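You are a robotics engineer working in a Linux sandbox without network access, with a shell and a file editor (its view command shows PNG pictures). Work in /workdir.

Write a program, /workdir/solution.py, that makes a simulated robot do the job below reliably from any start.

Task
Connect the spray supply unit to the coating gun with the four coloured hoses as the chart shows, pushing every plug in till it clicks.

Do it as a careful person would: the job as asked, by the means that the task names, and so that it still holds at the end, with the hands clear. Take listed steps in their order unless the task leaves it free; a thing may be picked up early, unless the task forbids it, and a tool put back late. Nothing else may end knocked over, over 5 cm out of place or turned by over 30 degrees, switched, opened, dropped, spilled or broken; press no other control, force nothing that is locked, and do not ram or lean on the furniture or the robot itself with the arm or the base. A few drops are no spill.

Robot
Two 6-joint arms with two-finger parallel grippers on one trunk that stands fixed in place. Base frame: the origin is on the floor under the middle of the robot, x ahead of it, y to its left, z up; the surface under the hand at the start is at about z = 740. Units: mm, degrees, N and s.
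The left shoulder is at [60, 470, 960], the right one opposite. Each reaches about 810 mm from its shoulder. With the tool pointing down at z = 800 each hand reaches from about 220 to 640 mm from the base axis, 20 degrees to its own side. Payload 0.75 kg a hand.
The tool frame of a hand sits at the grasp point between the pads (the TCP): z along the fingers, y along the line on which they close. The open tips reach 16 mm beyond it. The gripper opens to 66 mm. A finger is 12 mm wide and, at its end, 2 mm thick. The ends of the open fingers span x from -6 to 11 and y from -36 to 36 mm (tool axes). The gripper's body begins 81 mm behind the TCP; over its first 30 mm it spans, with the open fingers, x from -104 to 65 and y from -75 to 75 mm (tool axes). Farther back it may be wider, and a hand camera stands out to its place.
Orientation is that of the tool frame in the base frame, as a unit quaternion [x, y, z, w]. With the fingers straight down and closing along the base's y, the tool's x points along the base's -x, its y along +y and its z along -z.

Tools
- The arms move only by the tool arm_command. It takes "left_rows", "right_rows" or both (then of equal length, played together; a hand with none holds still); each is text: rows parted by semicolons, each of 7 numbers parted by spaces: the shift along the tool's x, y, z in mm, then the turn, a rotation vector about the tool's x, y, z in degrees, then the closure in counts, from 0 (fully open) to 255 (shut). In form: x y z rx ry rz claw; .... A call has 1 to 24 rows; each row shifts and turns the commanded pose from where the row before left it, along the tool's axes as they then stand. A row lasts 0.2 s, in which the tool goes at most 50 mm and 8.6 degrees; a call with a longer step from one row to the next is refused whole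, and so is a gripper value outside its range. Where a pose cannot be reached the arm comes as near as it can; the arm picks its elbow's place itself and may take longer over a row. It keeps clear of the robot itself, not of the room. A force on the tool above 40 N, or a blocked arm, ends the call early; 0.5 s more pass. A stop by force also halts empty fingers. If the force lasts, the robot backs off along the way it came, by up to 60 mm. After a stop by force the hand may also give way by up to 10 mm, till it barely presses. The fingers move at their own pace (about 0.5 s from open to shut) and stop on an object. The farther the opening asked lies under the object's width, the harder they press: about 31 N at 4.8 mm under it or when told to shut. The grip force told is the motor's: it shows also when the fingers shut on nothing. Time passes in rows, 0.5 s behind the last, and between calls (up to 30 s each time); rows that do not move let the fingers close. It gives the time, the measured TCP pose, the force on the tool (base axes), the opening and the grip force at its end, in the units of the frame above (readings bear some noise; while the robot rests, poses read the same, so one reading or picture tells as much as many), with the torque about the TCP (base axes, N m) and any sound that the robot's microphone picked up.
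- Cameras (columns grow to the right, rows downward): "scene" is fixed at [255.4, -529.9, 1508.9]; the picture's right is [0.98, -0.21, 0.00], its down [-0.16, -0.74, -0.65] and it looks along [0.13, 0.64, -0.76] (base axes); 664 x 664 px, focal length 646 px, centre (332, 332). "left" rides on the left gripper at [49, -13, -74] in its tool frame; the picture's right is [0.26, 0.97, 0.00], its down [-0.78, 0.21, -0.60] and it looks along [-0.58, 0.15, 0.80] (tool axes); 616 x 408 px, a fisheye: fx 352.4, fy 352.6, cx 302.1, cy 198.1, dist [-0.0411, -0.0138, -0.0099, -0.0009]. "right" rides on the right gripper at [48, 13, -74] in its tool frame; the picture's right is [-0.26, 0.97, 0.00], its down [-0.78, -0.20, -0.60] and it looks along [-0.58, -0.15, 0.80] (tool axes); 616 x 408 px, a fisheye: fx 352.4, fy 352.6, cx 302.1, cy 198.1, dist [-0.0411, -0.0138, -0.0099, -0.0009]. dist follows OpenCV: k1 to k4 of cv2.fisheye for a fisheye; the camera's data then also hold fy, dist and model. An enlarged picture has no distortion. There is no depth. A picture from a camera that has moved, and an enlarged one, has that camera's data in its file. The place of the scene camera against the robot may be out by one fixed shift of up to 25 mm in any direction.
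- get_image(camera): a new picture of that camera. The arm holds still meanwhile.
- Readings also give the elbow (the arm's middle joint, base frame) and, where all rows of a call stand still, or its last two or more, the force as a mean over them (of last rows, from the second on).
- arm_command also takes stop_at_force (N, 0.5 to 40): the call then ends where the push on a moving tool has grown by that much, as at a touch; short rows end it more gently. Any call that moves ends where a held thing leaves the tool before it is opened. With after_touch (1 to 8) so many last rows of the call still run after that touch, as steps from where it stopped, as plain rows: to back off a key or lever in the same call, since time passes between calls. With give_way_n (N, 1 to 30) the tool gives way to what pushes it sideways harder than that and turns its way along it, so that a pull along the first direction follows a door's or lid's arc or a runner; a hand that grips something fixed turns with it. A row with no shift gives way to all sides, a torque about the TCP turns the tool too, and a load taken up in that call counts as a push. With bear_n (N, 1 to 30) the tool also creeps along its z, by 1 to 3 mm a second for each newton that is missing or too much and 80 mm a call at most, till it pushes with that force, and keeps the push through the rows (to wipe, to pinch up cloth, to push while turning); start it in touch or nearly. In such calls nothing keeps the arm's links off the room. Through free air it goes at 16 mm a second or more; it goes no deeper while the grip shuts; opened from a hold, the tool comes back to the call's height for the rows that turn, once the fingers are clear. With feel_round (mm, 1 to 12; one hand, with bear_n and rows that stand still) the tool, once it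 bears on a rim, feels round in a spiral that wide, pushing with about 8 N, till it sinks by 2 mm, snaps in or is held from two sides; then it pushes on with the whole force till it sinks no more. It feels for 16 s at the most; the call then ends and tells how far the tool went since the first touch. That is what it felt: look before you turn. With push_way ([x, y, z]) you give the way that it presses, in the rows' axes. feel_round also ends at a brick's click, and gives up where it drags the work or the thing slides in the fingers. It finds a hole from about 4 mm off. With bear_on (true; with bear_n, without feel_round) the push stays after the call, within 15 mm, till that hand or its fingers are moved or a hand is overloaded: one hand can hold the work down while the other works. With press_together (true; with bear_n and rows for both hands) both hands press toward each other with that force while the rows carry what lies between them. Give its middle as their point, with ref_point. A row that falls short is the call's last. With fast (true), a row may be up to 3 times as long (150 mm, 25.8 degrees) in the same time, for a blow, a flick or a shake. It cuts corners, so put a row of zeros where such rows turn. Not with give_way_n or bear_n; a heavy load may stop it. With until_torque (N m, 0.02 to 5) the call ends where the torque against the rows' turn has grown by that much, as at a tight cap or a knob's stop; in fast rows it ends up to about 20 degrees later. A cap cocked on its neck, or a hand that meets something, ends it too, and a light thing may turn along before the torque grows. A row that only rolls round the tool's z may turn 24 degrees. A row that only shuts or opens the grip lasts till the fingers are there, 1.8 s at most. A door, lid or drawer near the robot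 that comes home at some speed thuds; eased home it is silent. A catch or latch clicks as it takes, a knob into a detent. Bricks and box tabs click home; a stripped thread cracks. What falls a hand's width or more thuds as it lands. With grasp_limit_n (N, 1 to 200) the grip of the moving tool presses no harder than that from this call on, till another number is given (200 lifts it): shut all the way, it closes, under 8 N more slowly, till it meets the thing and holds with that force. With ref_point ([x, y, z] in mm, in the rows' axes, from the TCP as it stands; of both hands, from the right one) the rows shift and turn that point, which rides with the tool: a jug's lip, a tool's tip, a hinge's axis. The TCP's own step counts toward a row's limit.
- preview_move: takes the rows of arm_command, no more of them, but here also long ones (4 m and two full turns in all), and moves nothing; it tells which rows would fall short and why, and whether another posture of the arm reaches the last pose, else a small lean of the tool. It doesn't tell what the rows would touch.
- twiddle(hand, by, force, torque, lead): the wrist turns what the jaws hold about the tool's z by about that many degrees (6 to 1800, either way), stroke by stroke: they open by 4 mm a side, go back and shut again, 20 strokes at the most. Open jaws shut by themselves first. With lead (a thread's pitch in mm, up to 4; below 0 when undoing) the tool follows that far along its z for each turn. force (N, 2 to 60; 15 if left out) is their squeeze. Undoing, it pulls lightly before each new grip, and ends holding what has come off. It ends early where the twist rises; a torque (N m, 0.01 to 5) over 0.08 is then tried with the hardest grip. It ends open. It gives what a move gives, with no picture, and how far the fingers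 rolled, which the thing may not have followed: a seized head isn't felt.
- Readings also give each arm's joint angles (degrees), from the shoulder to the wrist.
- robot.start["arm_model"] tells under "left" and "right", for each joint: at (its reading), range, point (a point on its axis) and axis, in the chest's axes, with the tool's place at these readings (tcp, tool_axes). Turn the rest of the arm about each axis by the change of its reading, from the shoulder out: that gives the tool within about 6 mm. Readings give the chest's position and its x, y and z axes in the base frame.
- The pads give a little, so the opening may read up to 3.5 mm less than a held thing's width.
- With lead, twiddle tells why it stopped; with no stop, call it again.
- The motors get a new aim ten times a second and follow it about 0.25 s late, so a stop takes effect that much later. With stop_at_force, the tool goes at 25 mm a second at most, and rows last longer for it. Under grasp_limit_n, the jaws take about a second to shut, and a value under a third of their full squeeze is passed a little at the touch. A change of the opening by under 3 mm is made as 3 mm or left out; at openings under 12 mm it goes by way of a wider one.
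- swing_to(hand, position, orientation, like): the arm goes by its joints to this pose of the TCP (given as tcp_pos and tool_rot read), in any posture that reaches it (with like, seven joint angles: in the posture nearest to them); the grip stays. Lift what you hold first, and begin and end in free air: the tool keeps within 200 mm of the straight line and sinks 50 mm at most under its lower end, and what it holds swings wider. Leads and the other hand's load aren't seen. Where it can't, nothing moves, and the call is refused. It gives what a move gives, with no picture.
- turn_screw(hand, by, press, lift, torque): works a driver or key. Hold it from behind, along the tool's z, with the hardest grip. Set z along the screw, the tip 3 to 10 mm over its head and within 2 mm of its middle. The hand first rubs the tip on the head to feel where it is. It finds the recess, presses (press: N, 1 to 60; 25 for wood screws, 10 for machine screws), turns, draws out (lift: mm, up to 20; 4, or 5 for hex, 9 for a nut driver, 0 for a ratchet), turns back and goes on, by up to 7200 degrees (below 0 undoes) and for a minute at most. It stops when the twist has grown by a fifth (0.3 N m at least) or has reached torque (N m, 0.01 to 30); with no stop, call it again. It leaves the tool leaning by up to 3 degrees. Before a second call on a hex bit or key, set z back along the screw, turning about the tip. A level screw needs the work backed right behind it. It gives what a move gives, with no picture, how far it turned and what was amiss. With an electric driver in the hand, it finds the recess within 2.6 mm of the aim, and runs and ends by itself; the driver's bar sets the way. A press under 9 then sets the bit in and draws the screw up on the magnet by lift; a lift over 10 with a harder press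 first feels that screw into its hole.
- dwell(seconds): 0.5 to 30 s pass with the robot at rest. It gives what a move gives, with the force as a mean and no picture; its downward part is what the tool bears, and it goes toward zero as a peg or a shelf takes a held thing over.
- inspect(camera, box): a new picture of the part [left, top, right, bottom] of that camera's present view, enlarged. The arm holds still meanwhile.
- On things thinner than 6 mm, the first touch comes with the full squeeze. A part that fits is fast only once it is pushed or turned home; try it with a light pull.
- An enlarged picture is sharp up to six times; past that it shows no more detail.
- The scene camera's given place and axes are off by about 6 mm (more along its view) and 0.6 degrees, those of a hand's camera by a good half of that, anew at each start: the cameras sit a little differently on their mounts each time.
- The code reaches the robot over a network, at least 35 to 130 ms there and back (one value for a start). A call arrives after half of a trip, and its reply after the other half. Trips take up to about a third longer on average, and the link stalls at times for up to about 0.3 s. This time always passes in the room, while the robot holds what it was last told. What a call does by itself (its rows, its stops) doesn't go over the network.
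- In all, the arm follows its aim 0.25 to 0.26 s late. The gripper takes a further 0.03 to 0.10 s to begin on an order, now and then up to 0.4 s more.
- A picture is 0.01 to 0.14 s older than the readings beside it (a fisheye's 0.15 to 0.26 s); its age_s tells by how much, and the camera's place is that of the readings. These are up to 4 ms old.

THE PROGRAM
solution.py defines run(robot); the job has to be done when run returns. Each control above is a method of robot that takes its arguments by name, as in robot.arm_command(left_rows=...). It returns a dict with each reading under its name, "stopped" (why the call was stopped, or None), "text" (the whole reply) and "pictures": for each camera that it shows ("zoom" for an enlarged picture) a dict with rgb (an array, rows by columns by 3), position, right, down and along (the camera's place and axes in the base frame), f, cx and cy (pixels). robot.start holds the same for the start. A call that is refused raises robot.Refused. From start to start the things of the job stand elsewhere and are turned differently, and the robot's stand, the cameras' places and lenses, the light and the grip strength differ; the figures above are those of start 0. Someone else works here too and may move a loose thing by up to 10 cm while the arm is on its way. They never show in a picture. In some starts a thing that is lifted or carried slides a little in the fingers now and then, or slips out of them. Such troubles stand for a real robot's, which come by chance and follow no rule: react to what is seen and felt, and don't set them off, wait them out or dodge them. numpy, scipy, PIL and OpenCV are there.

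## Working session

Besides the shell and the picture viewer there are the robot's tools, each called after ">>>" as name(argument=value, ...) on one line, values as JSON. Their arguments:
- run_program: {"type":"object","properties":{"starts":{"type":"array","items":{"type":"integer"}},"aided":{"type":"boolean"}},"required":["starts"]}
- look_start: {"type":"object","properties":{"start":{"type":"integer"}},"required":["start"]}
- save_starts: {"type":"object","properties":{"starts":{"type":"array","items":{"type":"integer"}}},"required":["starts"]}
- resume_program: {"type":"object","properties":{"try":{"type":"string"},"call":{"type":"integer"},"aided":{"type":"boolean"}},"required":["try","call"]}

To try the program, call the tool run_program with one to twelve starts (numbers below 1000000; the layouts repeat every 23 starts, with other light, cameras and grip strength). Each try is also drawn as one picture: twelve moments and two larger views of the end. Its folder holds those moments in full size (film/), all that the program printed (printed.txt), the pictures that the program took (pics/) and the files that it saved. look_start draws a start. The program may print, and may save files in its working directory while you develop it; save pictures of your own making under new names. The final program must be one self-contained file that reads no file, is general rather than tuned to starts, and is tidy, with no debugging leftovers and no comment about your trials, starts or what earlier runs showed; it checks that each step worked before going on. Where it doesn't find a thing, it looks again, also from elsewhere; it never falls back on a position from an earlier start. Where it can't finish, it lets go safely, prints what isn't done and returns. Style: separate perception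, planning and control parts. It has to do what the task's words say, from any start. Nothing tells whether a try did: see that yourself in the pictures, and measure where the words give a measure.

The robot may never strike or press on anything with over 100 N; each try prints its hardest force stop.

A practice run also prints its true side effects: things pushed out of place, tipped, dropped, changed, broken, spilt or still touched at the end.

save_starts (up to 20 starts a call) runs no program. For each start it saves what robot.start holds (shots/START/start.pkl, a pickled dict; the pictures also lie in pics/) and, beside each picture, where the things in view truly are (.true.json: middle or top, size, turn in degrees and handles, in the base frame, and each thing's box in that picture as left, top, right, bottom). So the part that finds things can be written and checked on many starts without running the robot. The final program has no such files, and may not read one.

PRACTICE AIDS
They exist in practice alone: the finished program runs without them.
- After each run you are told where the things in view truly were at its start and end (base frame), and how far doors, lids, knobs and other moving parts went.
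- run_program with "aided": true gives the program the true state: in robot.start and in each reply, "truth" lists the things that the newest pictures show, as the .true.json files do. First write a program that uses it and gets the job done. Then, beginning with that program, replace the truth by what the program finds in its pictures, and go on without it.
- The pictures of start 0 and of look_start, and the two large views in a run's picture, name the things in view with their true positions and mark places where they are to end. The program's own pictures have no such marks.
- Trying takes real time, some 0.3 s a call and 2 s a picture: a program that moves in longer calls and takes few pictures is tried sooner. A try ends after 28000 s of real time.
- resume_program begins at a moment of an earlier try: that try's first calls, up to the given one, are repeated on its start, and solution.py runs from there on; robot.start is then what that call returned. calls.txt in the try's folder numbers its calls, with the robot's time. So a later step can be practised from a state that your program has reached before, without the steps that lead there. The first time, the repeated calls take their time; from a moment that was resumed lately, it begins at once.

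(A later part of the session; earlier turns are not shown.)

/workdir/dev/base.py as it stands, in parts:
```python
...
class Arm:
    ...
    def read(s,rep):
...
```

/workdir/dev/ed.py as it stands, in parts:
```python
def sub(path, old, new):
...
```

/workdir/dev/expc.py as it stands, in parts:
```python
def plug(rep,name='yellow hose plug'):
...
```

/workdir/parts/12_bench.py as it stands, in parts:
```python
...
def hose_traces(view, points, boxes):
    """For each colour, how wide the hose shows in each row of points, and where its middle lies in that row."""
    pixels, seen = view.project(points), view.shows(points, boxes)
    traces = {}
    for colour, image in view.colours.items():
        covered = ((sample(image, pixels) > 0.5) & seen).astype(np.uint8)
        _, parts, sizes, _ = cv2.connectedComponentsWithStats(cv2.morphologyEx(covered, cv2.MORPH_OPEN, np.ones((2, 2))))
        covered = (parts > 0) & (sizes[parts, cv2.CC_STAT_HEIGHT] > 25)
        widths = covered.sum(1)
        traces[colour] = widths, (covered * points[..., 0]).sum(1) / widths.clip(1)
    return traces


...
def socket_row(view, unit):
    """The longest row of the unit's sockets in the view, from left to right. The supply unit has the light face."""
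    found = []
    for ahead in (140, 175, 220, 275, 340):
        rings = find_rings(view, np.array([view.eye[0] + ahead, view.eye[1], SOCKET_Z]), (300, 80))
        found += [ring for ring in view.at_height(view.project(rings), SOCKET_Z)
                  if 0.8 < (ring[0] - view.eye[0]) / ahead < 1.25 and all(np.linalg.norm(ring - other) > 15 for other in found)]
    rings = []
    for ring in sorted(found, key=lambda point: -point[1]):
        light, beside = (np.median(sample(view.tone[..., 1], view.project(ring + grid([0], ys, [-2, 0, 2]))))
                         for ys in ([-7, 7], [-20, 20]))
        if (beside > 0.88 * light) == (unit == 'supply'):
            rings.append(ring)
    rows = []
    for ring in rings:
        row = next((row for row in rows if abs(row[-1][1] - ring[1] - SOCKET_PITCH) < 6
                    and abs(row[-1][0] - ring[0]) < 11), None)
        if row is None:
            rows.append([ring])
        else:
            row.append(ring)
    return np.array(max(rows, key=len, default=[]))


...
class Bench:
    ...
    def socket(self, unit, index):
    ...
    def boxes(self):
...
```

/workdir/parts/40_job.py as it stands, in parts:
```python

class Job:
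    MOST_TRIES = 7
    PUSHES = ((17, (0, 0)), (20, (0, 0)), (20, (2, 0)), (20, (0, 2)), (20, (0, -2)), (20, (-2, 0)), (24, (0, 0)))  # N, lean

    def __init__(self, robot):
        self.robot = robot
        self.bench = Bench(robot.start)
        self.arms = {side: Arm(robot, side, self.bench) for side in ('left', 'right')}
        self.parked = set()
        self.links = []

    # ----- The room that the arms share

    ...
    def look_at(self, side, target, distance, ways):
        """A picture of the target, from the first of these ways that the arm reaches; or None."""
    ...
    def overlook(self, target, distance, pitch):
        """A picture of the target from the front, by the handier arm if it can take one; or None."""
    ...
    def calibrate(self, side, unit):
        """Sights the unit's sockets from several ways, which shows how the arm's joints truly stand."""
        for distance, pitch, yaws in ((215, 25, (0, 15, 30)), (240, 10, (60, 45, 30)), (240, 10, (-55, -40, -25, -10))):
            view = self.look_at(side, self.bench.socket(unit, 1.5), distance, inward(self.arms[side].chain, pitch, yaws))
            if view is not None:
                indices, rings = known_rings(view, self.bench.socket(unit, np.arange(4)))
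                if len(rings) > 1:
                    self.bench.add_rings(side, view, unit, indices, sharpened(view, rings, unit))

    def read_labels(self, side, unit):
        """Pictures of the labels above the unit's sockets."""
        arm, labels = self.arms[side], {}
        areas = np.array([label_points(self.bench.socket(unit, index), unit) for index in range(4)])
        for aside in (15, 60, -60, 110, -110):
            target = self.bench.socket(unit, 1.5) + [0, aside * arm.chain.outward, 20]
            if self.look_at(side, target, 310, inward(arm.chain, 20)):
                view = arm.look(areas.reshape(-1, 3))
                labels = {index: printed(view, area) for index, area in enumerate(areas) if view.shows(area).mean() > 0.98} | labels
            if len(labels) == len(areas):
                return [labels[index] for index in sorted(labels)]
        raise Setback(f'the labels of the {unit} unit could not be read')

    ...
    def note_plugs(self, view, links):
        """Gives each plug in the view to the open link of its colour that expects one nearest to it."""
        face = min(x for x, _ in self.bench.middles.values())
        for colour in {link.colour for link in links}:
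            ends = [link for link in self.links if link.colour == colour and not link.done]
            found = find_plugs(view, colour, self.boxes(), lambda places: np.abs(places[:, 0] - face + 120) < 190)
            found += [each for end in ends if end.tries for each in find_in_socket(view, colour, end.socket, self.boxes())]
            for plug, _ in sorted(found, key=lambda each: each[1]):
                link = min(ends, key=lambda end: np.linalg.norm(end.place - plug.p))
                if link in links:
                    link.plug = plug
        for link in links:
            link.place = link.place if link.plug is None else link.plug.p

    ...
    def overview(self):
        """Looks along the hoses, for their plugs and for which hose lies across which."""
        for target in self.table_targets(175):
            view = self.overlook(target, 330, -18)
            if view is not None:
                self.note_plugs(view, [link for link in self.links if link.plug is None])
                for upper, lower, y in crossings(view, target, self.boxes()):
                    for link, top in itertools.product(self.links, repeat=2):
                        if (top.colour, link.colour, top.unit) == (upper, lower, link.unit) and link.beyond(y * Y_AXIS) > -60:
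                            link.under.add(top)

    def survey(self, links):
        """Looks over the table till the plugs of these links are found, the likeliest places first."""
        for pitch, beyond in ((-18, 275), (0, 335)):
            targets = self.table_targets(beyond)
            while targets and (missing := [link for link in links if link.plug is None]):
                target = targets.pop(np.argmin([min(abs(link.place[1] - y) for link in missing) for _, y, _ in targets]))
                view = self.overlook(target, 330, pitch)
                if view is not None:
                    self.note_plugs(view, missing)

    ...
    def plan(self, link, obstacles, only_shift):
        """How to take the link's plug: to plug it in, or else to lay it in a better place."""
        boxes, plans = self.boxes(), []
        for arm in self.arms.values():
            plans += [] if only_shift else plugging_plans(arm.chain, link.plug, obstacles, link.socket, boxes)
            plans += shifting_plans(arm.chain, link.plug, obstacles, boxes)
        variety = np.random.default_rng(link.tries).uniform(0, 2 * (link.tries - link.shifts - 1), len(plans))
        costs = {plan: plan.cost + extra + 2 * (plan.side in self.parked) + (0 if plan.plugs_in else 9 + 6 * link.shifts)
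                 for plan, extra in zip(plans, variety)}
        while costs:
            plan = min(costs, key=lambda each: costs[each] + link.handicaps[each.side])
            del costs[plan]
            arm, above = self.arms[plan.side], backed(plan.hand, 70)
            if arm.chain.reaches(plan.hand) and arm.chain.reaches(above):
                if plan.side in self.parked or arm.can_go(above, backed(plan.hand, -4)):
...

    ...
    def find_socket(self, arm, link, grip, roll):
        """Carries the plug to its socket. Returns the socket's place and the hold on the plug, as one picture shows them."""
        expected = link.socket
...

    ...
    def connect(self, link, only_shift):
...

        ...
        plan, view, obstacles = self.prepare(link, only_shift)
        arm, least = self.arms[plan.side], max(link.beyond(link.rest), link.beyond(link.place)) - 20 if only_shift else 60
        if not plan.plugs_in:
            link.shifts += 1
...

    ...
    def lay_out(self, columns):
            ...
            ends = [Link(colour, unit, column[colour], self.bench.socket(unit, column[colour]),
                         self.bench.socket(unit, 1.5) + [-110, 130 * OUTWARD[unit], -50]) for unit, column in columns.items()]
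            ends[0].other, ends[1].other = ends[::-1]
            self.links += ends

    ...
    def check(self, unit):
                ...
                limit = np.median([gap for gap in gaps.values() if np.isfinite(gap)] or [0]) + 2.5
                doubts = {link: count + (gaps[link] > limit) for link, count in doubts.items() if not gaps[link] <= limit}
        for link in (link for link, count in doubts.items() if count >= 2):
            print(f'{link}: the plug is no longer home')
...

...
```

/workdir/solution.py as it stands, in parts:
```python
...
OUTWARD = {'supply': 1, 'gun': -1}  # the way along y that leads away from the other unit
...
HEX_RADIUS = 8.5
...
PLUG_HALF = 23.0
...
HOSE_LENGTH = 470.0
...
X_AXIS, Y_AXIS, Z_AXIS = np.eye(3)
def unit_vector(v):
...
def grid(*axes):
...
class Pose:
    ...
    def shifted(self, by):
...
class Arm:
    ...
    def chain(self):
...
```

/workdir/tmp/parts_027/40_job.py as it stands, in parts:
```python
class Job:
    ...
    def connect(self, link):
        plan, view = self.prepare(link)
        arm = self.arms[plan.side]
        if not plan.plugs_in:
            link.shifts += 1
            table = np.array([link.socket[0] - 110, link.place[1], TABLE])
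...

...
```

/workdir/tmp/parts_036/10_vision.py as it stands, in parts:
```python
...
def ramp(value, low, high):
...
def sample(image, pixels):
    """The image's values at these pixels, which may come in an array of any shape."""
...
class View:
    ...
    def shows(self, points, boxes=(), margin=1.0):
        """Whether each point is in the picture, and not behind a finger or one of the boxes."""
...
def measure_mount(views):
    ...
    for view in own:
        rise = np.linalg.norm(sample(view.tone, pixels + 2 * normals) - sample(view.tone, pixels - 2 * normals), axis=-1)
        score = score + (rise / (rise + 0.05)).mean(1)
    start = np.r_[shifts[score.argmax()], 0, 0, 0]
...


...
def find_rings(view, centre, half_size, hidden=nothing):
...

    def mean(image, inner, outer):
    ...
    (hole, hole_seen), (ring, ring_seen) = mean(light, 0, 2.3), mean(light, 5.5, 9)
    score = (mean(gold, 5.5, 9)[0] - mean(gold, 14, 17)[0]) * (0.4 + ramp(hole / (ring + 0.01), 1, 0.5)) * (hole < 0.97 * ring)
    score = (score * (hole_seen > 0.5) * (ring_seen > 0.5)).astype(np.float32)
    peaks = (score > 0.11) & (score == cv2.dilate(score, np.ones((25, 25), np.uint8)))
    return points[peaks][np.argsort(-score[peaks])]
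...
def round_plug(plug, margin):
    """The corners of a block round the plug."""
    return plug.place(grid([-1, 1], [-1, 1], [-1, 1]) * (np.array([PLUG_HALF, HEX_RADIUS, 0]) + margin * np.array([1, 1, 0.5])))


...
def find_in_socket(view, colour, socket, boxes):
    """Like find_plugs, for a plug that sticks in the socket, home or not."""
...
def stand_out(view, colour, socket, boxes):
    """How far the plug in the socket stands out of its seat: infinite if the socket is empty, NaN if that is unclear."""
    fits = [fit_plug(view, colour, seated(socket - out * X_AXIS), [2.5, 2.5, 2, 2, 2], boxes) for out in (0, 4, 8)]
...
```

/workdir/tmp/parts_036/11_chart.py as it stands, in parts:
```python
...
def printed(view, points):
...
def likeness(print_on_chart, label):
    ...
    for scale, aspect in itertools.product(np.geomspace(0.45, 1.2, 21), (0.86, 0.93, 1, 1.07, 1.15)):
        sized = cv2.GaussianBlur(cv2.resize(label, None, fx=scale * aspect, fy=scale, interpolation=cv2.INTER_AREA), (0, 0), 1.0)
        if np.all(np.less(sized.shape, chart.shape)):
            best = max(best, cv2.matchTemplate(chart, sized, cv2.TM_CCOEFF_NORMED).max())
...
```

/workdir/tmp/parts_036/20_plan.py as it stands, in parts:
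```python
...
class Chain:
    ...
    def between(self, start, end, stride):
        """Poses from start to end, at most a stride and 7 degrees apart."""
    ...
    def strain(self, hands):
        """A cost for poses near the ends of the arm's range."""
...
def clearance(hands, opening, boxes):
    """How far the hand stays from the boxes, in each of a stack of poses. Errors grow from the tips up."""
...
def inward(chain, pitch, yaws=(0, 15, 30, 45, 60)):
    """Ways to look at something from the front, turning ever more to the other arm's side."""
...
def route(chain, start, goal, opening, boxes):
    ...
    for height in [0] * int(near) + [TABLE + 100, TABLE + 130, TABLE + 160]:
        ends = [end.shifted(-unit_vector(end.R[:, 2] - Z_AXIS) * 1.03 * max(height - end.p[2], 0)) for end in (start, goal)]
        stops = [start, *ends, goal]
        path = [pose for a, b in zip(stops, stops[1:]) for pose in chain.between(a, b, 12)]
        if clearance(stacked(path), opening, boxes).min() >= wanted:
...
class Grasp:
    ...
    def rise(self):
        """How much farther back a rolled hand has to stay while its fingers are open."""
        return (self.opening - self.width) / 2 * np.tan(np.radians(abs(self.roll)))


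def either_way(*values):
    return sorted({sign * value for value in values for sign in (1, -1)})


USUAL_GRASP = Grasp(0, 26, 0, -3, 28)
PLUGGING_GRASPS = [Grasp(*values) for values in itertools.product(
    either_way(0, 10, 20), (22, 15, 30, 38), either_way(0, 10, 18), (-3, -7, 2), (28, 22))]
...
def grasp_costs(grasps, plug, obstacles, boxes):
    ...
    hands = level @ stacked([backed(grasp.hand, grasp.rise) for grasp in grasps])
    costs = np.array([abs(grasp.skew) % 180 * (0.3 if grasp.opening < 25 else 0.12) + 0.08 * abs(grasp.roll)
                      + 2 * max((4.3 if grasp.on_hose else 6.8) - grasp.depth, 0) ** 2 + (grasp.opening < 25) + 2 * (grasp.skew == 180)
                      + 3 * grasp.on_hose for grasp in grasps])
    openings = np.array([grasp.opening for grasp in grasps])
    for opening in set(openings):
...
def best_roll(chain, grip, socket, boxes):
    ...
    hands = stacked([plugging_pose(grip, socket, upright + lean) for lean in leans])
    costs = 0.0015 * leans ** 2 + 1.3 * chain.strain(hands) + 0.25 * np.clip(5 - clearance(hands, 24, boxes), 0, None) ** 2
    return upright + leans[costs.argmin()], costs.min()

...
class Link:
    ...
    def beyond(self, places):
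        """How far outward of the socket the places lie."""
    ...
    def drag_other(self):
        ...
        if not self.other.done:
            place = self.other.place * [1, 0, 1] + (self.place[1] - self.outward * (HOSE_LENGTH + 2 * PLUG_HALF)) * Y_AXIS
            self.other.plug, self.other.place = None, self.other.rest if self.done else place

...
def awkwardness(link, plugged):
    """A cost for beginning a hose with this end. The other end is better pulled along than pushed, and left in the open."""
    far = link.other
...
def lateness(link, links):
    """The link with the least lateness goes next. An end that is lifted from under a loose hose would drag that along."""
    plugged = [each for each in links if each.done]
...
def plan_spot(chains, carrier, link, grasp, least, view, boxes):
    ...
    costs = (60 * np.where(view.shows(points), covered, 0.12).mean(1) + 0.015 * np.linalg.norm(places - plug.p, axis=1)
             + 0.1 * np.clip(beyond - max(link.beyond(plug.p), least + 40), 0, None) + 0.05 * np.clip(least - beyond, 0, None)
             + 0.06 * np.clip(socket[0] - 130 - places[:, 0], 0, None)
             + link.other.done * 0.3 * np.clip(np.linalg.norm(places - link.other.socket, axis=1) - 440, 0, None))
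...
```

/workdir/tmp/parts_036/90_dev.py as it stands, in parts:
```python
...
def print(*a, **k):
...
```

```bash
cd /workdir/dev && python - <<'E'
from ed import *
V,C,B,P,J='10_vision.py','11_chart.py','12_bench.py','20_plan.py','40_job.py'
sub(V,'''        rise = np.linalg.norm(sample(view.tone, pixels + 2 * normals) - sample(view.tone, pixels - 2 * normals), axis=-1)
''','''        inner, outer = (sample(view.tone, pixels + step * normals) for step in (-2, 2))
        rise = np.linalg.norm(outer - inner, axis=-1)
''')
sub(V,'''    score = (mean(gold, 5.5, 9)[0] - mean(gold, 14, 17)[0]) * (0.4 + ramp(hole / (ring + 0.01), 1, 0.5)) * (hole < 0.97 * ring)
    score = (score * (hole_seen > 0.5) * (ring_seen > 0.5)).astype(np.float32)
''','''    score = (mean(gold, 5.5, 9)[0] - mean(gold, 14, 17)[0]) * (0.4 + ramp(hole / (ring + 0.01), 1, 0.5))
    score = (score * (hole < 0.97 * ring) * (hole_seen > 0.5) * (ring_seen > 0.5)).astype(np.float32)
''')
sub(V,'''    return plug.place(grid([-1, 1], [-1, 1], [-1, 1]) * (np.array([PLUG_HALF, HEX_RADIUS, 0]) + margin * np.array([1, 1, 0.5])))
''','''    return plug.place(grid([-1, 1], [-1, 1], [-1, 1]) * [PLUG_HALF + margin, HEX_RADIUS + margin, margin / 2])
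''')
sub(V,'How far the plug in the socket stands out of its seat: infinite if the socket is empty, NaN if that is unclear.','How far the plug stands out of its seat: infinite if the socket is empty, NaN if that is unclear.')
sub(C,'''        sized = cv2.GaussianBlur(cv2.resize(label, None, fx=scale * aspect, fy=scale, interpolation=cv2.INTER_AREA), (0, 0), 1.0)
''','''        sized = cv2.resize(label, None, fx=scale * aspect, fy=scale, interpolation=cv2.INTER_AREA)
        sized = cv2.GaussianBlur(sized, (0, 0), 1.0)
''')
sub(B,'''        _, parts, sizes, _ = cv2.connectedComponentsWithStats(cv2.morphologyEx(covered, cv2.MORPH_OPEN, np.ones((2, 2))))
''','''        covered = cv2.morphologyEx(covered, cv2.MORPH_OPEN, np.ones((2, 2)))
        _, parts, sizes, _ = cv2.connectedComponentsWithStats(covered)
''')
sub(B,'''                  if 0.8 < (ring[0] - view.eye[0]) / ahead < 1.25 and all(np.linalg.norm(ring - other) > 15 for other in found)]
''','''                  if 0.8 < (ring[0] - view.eye[0]) / ahead < 1.25
                  and all(np.linalg.norm(ring - other) > 15 for other in found)]
''')
sub(P,'''        ends = [end.shifted(-unit_vector(end.R[:, 2] - Z_AXIS) * 1.03 * max(height - end.p[2], 0)) for end in (start, goal)]
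''','''        ends = [end.shifted(-unit_vector(end.R[:, 2] - Z_AXIS) * 1.03 * max(height - end.p[2], 0))
                for end in (start, goal)]
''')
between(P,'''    costs = np.array([abs(grasp.skew) % 180''','''    openings = ''','''    costs = np.array([grasp.risk for grasp in grasps])
''')
sub(P,'''        return (self.opening - self.width) / 2 * np.tan(np.radians(abs(self.roll)))
''','''        return (self.opening - self.width) / 2 * np.tan(np.radians(abs(self.roll)))

    @property
    def risk(self):
        """A cost for grasps that are askew, narrow or shallow, and so may miss or hold badly."""
        narrow, shallow = self.opening < 25, max((4.3 if self.on_hose else 6.8) - self.depth, 0)
        return (abs(self.skew) % 180 * (0.3 if narrow else 0.12) + 0.08 * abs(self.roll) + 2.0 * shallow ** 2 + narrow
                + 2 * (self.skew == 180) + 3 * self.on_hose)
''')
sub(P,'''    costs = 0.0015 * leans ** 2 + 1.3 * chain.strain(hands) + 0.25 * np.clip(5 - clearance(hands, 24, boxes), 0, None) ** 2
''','''    tight = np.clip(5 - clearance(hands, 24, boxes), 0, None)
    costs = 0.0015 * leans ** 2 + 1.3 * chain.strain(hands) + 0.25 * tight ** 2
''')
sub(P,'''            place = self.other.place * [1, 0, 1] + (self.place[1] - self.outward * (HOSE_LENGTH + 2 * PLUG_HALF)) * Y_AXIS
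''','''            y = self.place[1] - self.outward * (HOSE_LENGTH + 2 * PLUG_HALF)
            place = self.other.place * [1, 0, 1] + y * Y_AXIS
''')
sub(P,'A cost for beginning a hose with this end. The other end is better pulled along than pushed, and left in the open.','A cost for beginning a hose with this end. The other end is better pulled than pushed, and left in the open.')
sub(P,'The link with the least lateness goes next. An end that is lifted from under a loose hose would drag that along.','The link with the least lateness goes next. An end that is lifted from under a loose hose would drag it.')
sub(P,'''             + 0.1 * np.clip(beyond - max(link.beyond(plug.p), least + 40), 0, None) + 0.05 * np.clip(least - beyond, 0, None)
             + 0.06''','''             + 0.1 * np.clip(beyond - max(link.beyond(plug.p), least + 40), 0, None)
             + 0.05 * np.clip(least - beyond, 0, None) + 0.06''')
sub(J,'''    PUSHES = ((17, (0, 0)), (20, (0, 0)), (20, (2, 0)), (20, (0, 2)), (20, (0, -2)), (20, (-2, 0)), (24, (0, 0)))  # N, lean
''','''    # The force in N and the lean (see plugging_pose) of each push, till the plug clicks.
    PUSHES = ((17, (0, 0)), (20, (0, 0)), (20, (2, 0)), (20, (0, 2)), (20, (0, -2)), (20, (-2, 0)), (24, (0, 0)))
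''')
sub(J,'''            view = self.look_at(side, self.bench.socket(unit, 1.5), distance, inward(self.arms[side].chain, pitch, yaws))
''','''            ways = inward(self.arms[side].chain, pitch, yaws)
            view = self.look_at(side, self.bench.socket(unit, 1.5), distance, ways)
''')
sub(J,'''                labels = {index: printed(view, area) for index, area in enumerate(areas) if view.shows(area).mean() > 0.98} | labels
''','''                for index, area in enumerate(areas):
                    if view.shows(area).mean() > 0.98:
                        labels.setdefault(index, printed(view, area))
''')
sub(J,'''            found += [each for end in ends if end.tries for each in find_in_socket(view, colour, end.socket, self.boxes())]
''','''            for end in ends:
                found += find_in_socket(view, colour, end.socket, self.boxes()) if end.tries else []
''')
sub(J,'''                        if (top.colour, link.colour, top.unit) == (upper, lower, link.unit) and link.beyond(y * Y_AXIS) > -60:
''','''                        if ((top.colour, link.colour) == (upper, lower) and top.unit == link.unit
                                and link.beyond(y * Y_AXIS) > -60):
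''')
sub(J,'''                target = targets.pop(np.argmin([min(abs(link.place[1] - y) for link in missing) for _, y, _ in targets]))
                view = self.overlook(target, 330, pitch)
''','''                gaps = [min(abs(link.place[1] - y) for link in missing) for _, y, _ in targets]
                view = self.overlook(targets.pop(np.argmin(gaps)), 330, pitch)
''')
sub(J,'''        costs = {plan: plan.cost + extra + 2 * (plan.side in self.parked) + (0 if plan.plugs_in else 9 + 6 * link.shifts)
''','''        detour = 9 + 6 * link.shifts
        costs = {plan: plan.cost + extra + 2 * (plan.side in self.parked) + (0 if plan.plugs_in else detour)
''')
sub(J,"Carries the plug to its socket. Returns the socket's place and the hold on the plug, as one picture shows them.","Carries the plug to its socket. Returns the socket's place and the hold on the plug, from one picture.")
sub(J,'''        arm, least = self.arms[plan.side], max(link.beyond(link.rest), link.beyond(link.place)) - 20 if only_shift else 60
''','''        arm = self.arms[plan.side]
        least = max(link.beyond(link.rest), link.beyond(link.place)) - 20 if only_shift else 60
''')
sub(J,'''                         self.bench.socket(unit, 1.5) + [-110, 130 * OUTWARD[unit], -50]) for unit, column in columns.items()]
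''','''                         self.bench.socket(unit, 1.5) + [-110, 130 * OUTWARD[unit], -50])
                    for unit, column in columns.items()]
''')
sub(J,'''                doubts = {link: count + (gaps[link] > limit) for link, count in doubts.items() if not gaps[link] <= limit}
''','''                home = {link for link in plugged if gaps[link] <= limit}
                doubts = {link: count + (gaps[link] > limit) for link, count in doubts.items() if link not in home}
''')
sub(J,'''

class Job:
''','''

class Job:
    """The steps of the job, from finding the units to checking the plugs."""
''')
E
cd .. && dev/mk.sh final && awk 'length>120 {print FILENAME": "FNR": "length": "$0}' parts/[0-8]*.py; diff <(cat tmp/parts_036/20_plan.py) parts/20_plan.py | head -70
python - <<'E'
import ast,re
s=open('/workdir/solution.py').read(); t=ast.parse(s)
names=[n.name for n in ast.walk(t) if isinstance(n,(ast.FunctionDef,ast.ClassDef))]+[x.id for n in t.body if isinstance(n,ast.Assign) for x in ast.walk(n.targets[0]) if isinstance(x,ast.Name)]
print([n for n in names if len(re.findall(r'\b'+n+r'\b',s))<2])
E
dev/mk.sh
```

```text
1835 solution.py
160c160,161
<         ends = [end.shifted(-unit_vector(end.R[:, 2] - Z_AXIS) * 1.03 * max(height - end.p[2], 0)) for end in (start, goal)]
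---
>         ends = [end.shifted(-unit_vector(end.R[:, 2] - Z_AXIS) * 1.03 * max(height - end.p[2], 0))
>                 for end in (start, goal)]
212a214,220
>     @property
>     def risk(self):
>         """A cost for grasps that are askew, narrow or shallow, and so may miss or hold badly."""
>         narrow, shallow = self.opening < 25, max((4.3 if self.on_hose else 6.8) - self.depth, 0)
>         return (abs(self.skew) % 180 * (0.3 if narrow else 0.12) + 0.08 * abs(self.roll) + 2.0 * shallow ** 2 + narrow
>                 + 2 * (self.skew == 180) + 3 * self.on_hose)
> 
230,232c238
<     costs = np.array([abs(grasp.skew) % 180 * (0.3 if grasp.opening < 25 else 0.12) + 0.08 * abs(grasp.roll)
<                       + 2 * max((4.3 if grasp.on_hose else 6.8) - grasp.depth, 0) ** 2 + (grasp.opening < 25) + 2 * (grasp.skew == 180)
<                       + 3 * grasp.on_hose for grasp in grasps])
---
>     costs = np.array([grasp.risk for grasp in grasps])
272c278,279
<     costs = 0.0015 * leans ** 2 + 1.3 * chain.strain(hands) + 0.25 * np.clip(5 - clearance(hands, 24, boxes), 0, None) ** 2
---
>     tight = np.clip(5 - clearance(hands, 24, boxes), 0, None)
>     costs = 0.0015 * leans ** 2 + 1.3 * chain.strain(hands) + 0.25 * tight ** 2
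356c363,364
<             place = self.other.place * [1, 0, 1] + (self.place[1] - self.outward * (HOSE_LENGTH + 2 * PLUG_HALF)) * Y_AXIS
---
>             y = self.place[1] - self.outward * (HOSE_LENGTH + 2 * PLUG_HALF)
>             place = self.other.place * [1, 0, 1] + y * Y_AXIS
389c397
<     """A cost for beginning a hose with this end. The other end is better pulled along than pushed, and left in the open."""
---
>     """A cost for beginning a hose with this end. The other end is better pulled than pushed, and left in the open."""
397c405
<     """The link with the least lateness goes next. An end that is lifted from under a loose hose would drag that along."""
---
>     """The link with the least lateness goes next. An end that is lifted from under a loose hose would drag it."""
417,418c425,426
<              + 0.1 * np.clip(beyond - max(link.beyond(plug.p), least + 40), 0, None) + 0.05 * np.clip(least - beyond, 0, None)
<              + 0.06 * np.clip(socket[0] - 130 - places[:, 0], 0, None)
---
>              + 0.1 * np.clip(beyond - max(link.beyond(plug.p), least + 40), 0, None)
>              + 0.05 * np.clip(least - beyond, 0, None) + 0.06 * np.clip(socket[0] - 130 - places[:, 0], 0, None)
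['__matmul__', '__str__']
1991 solution.py
```

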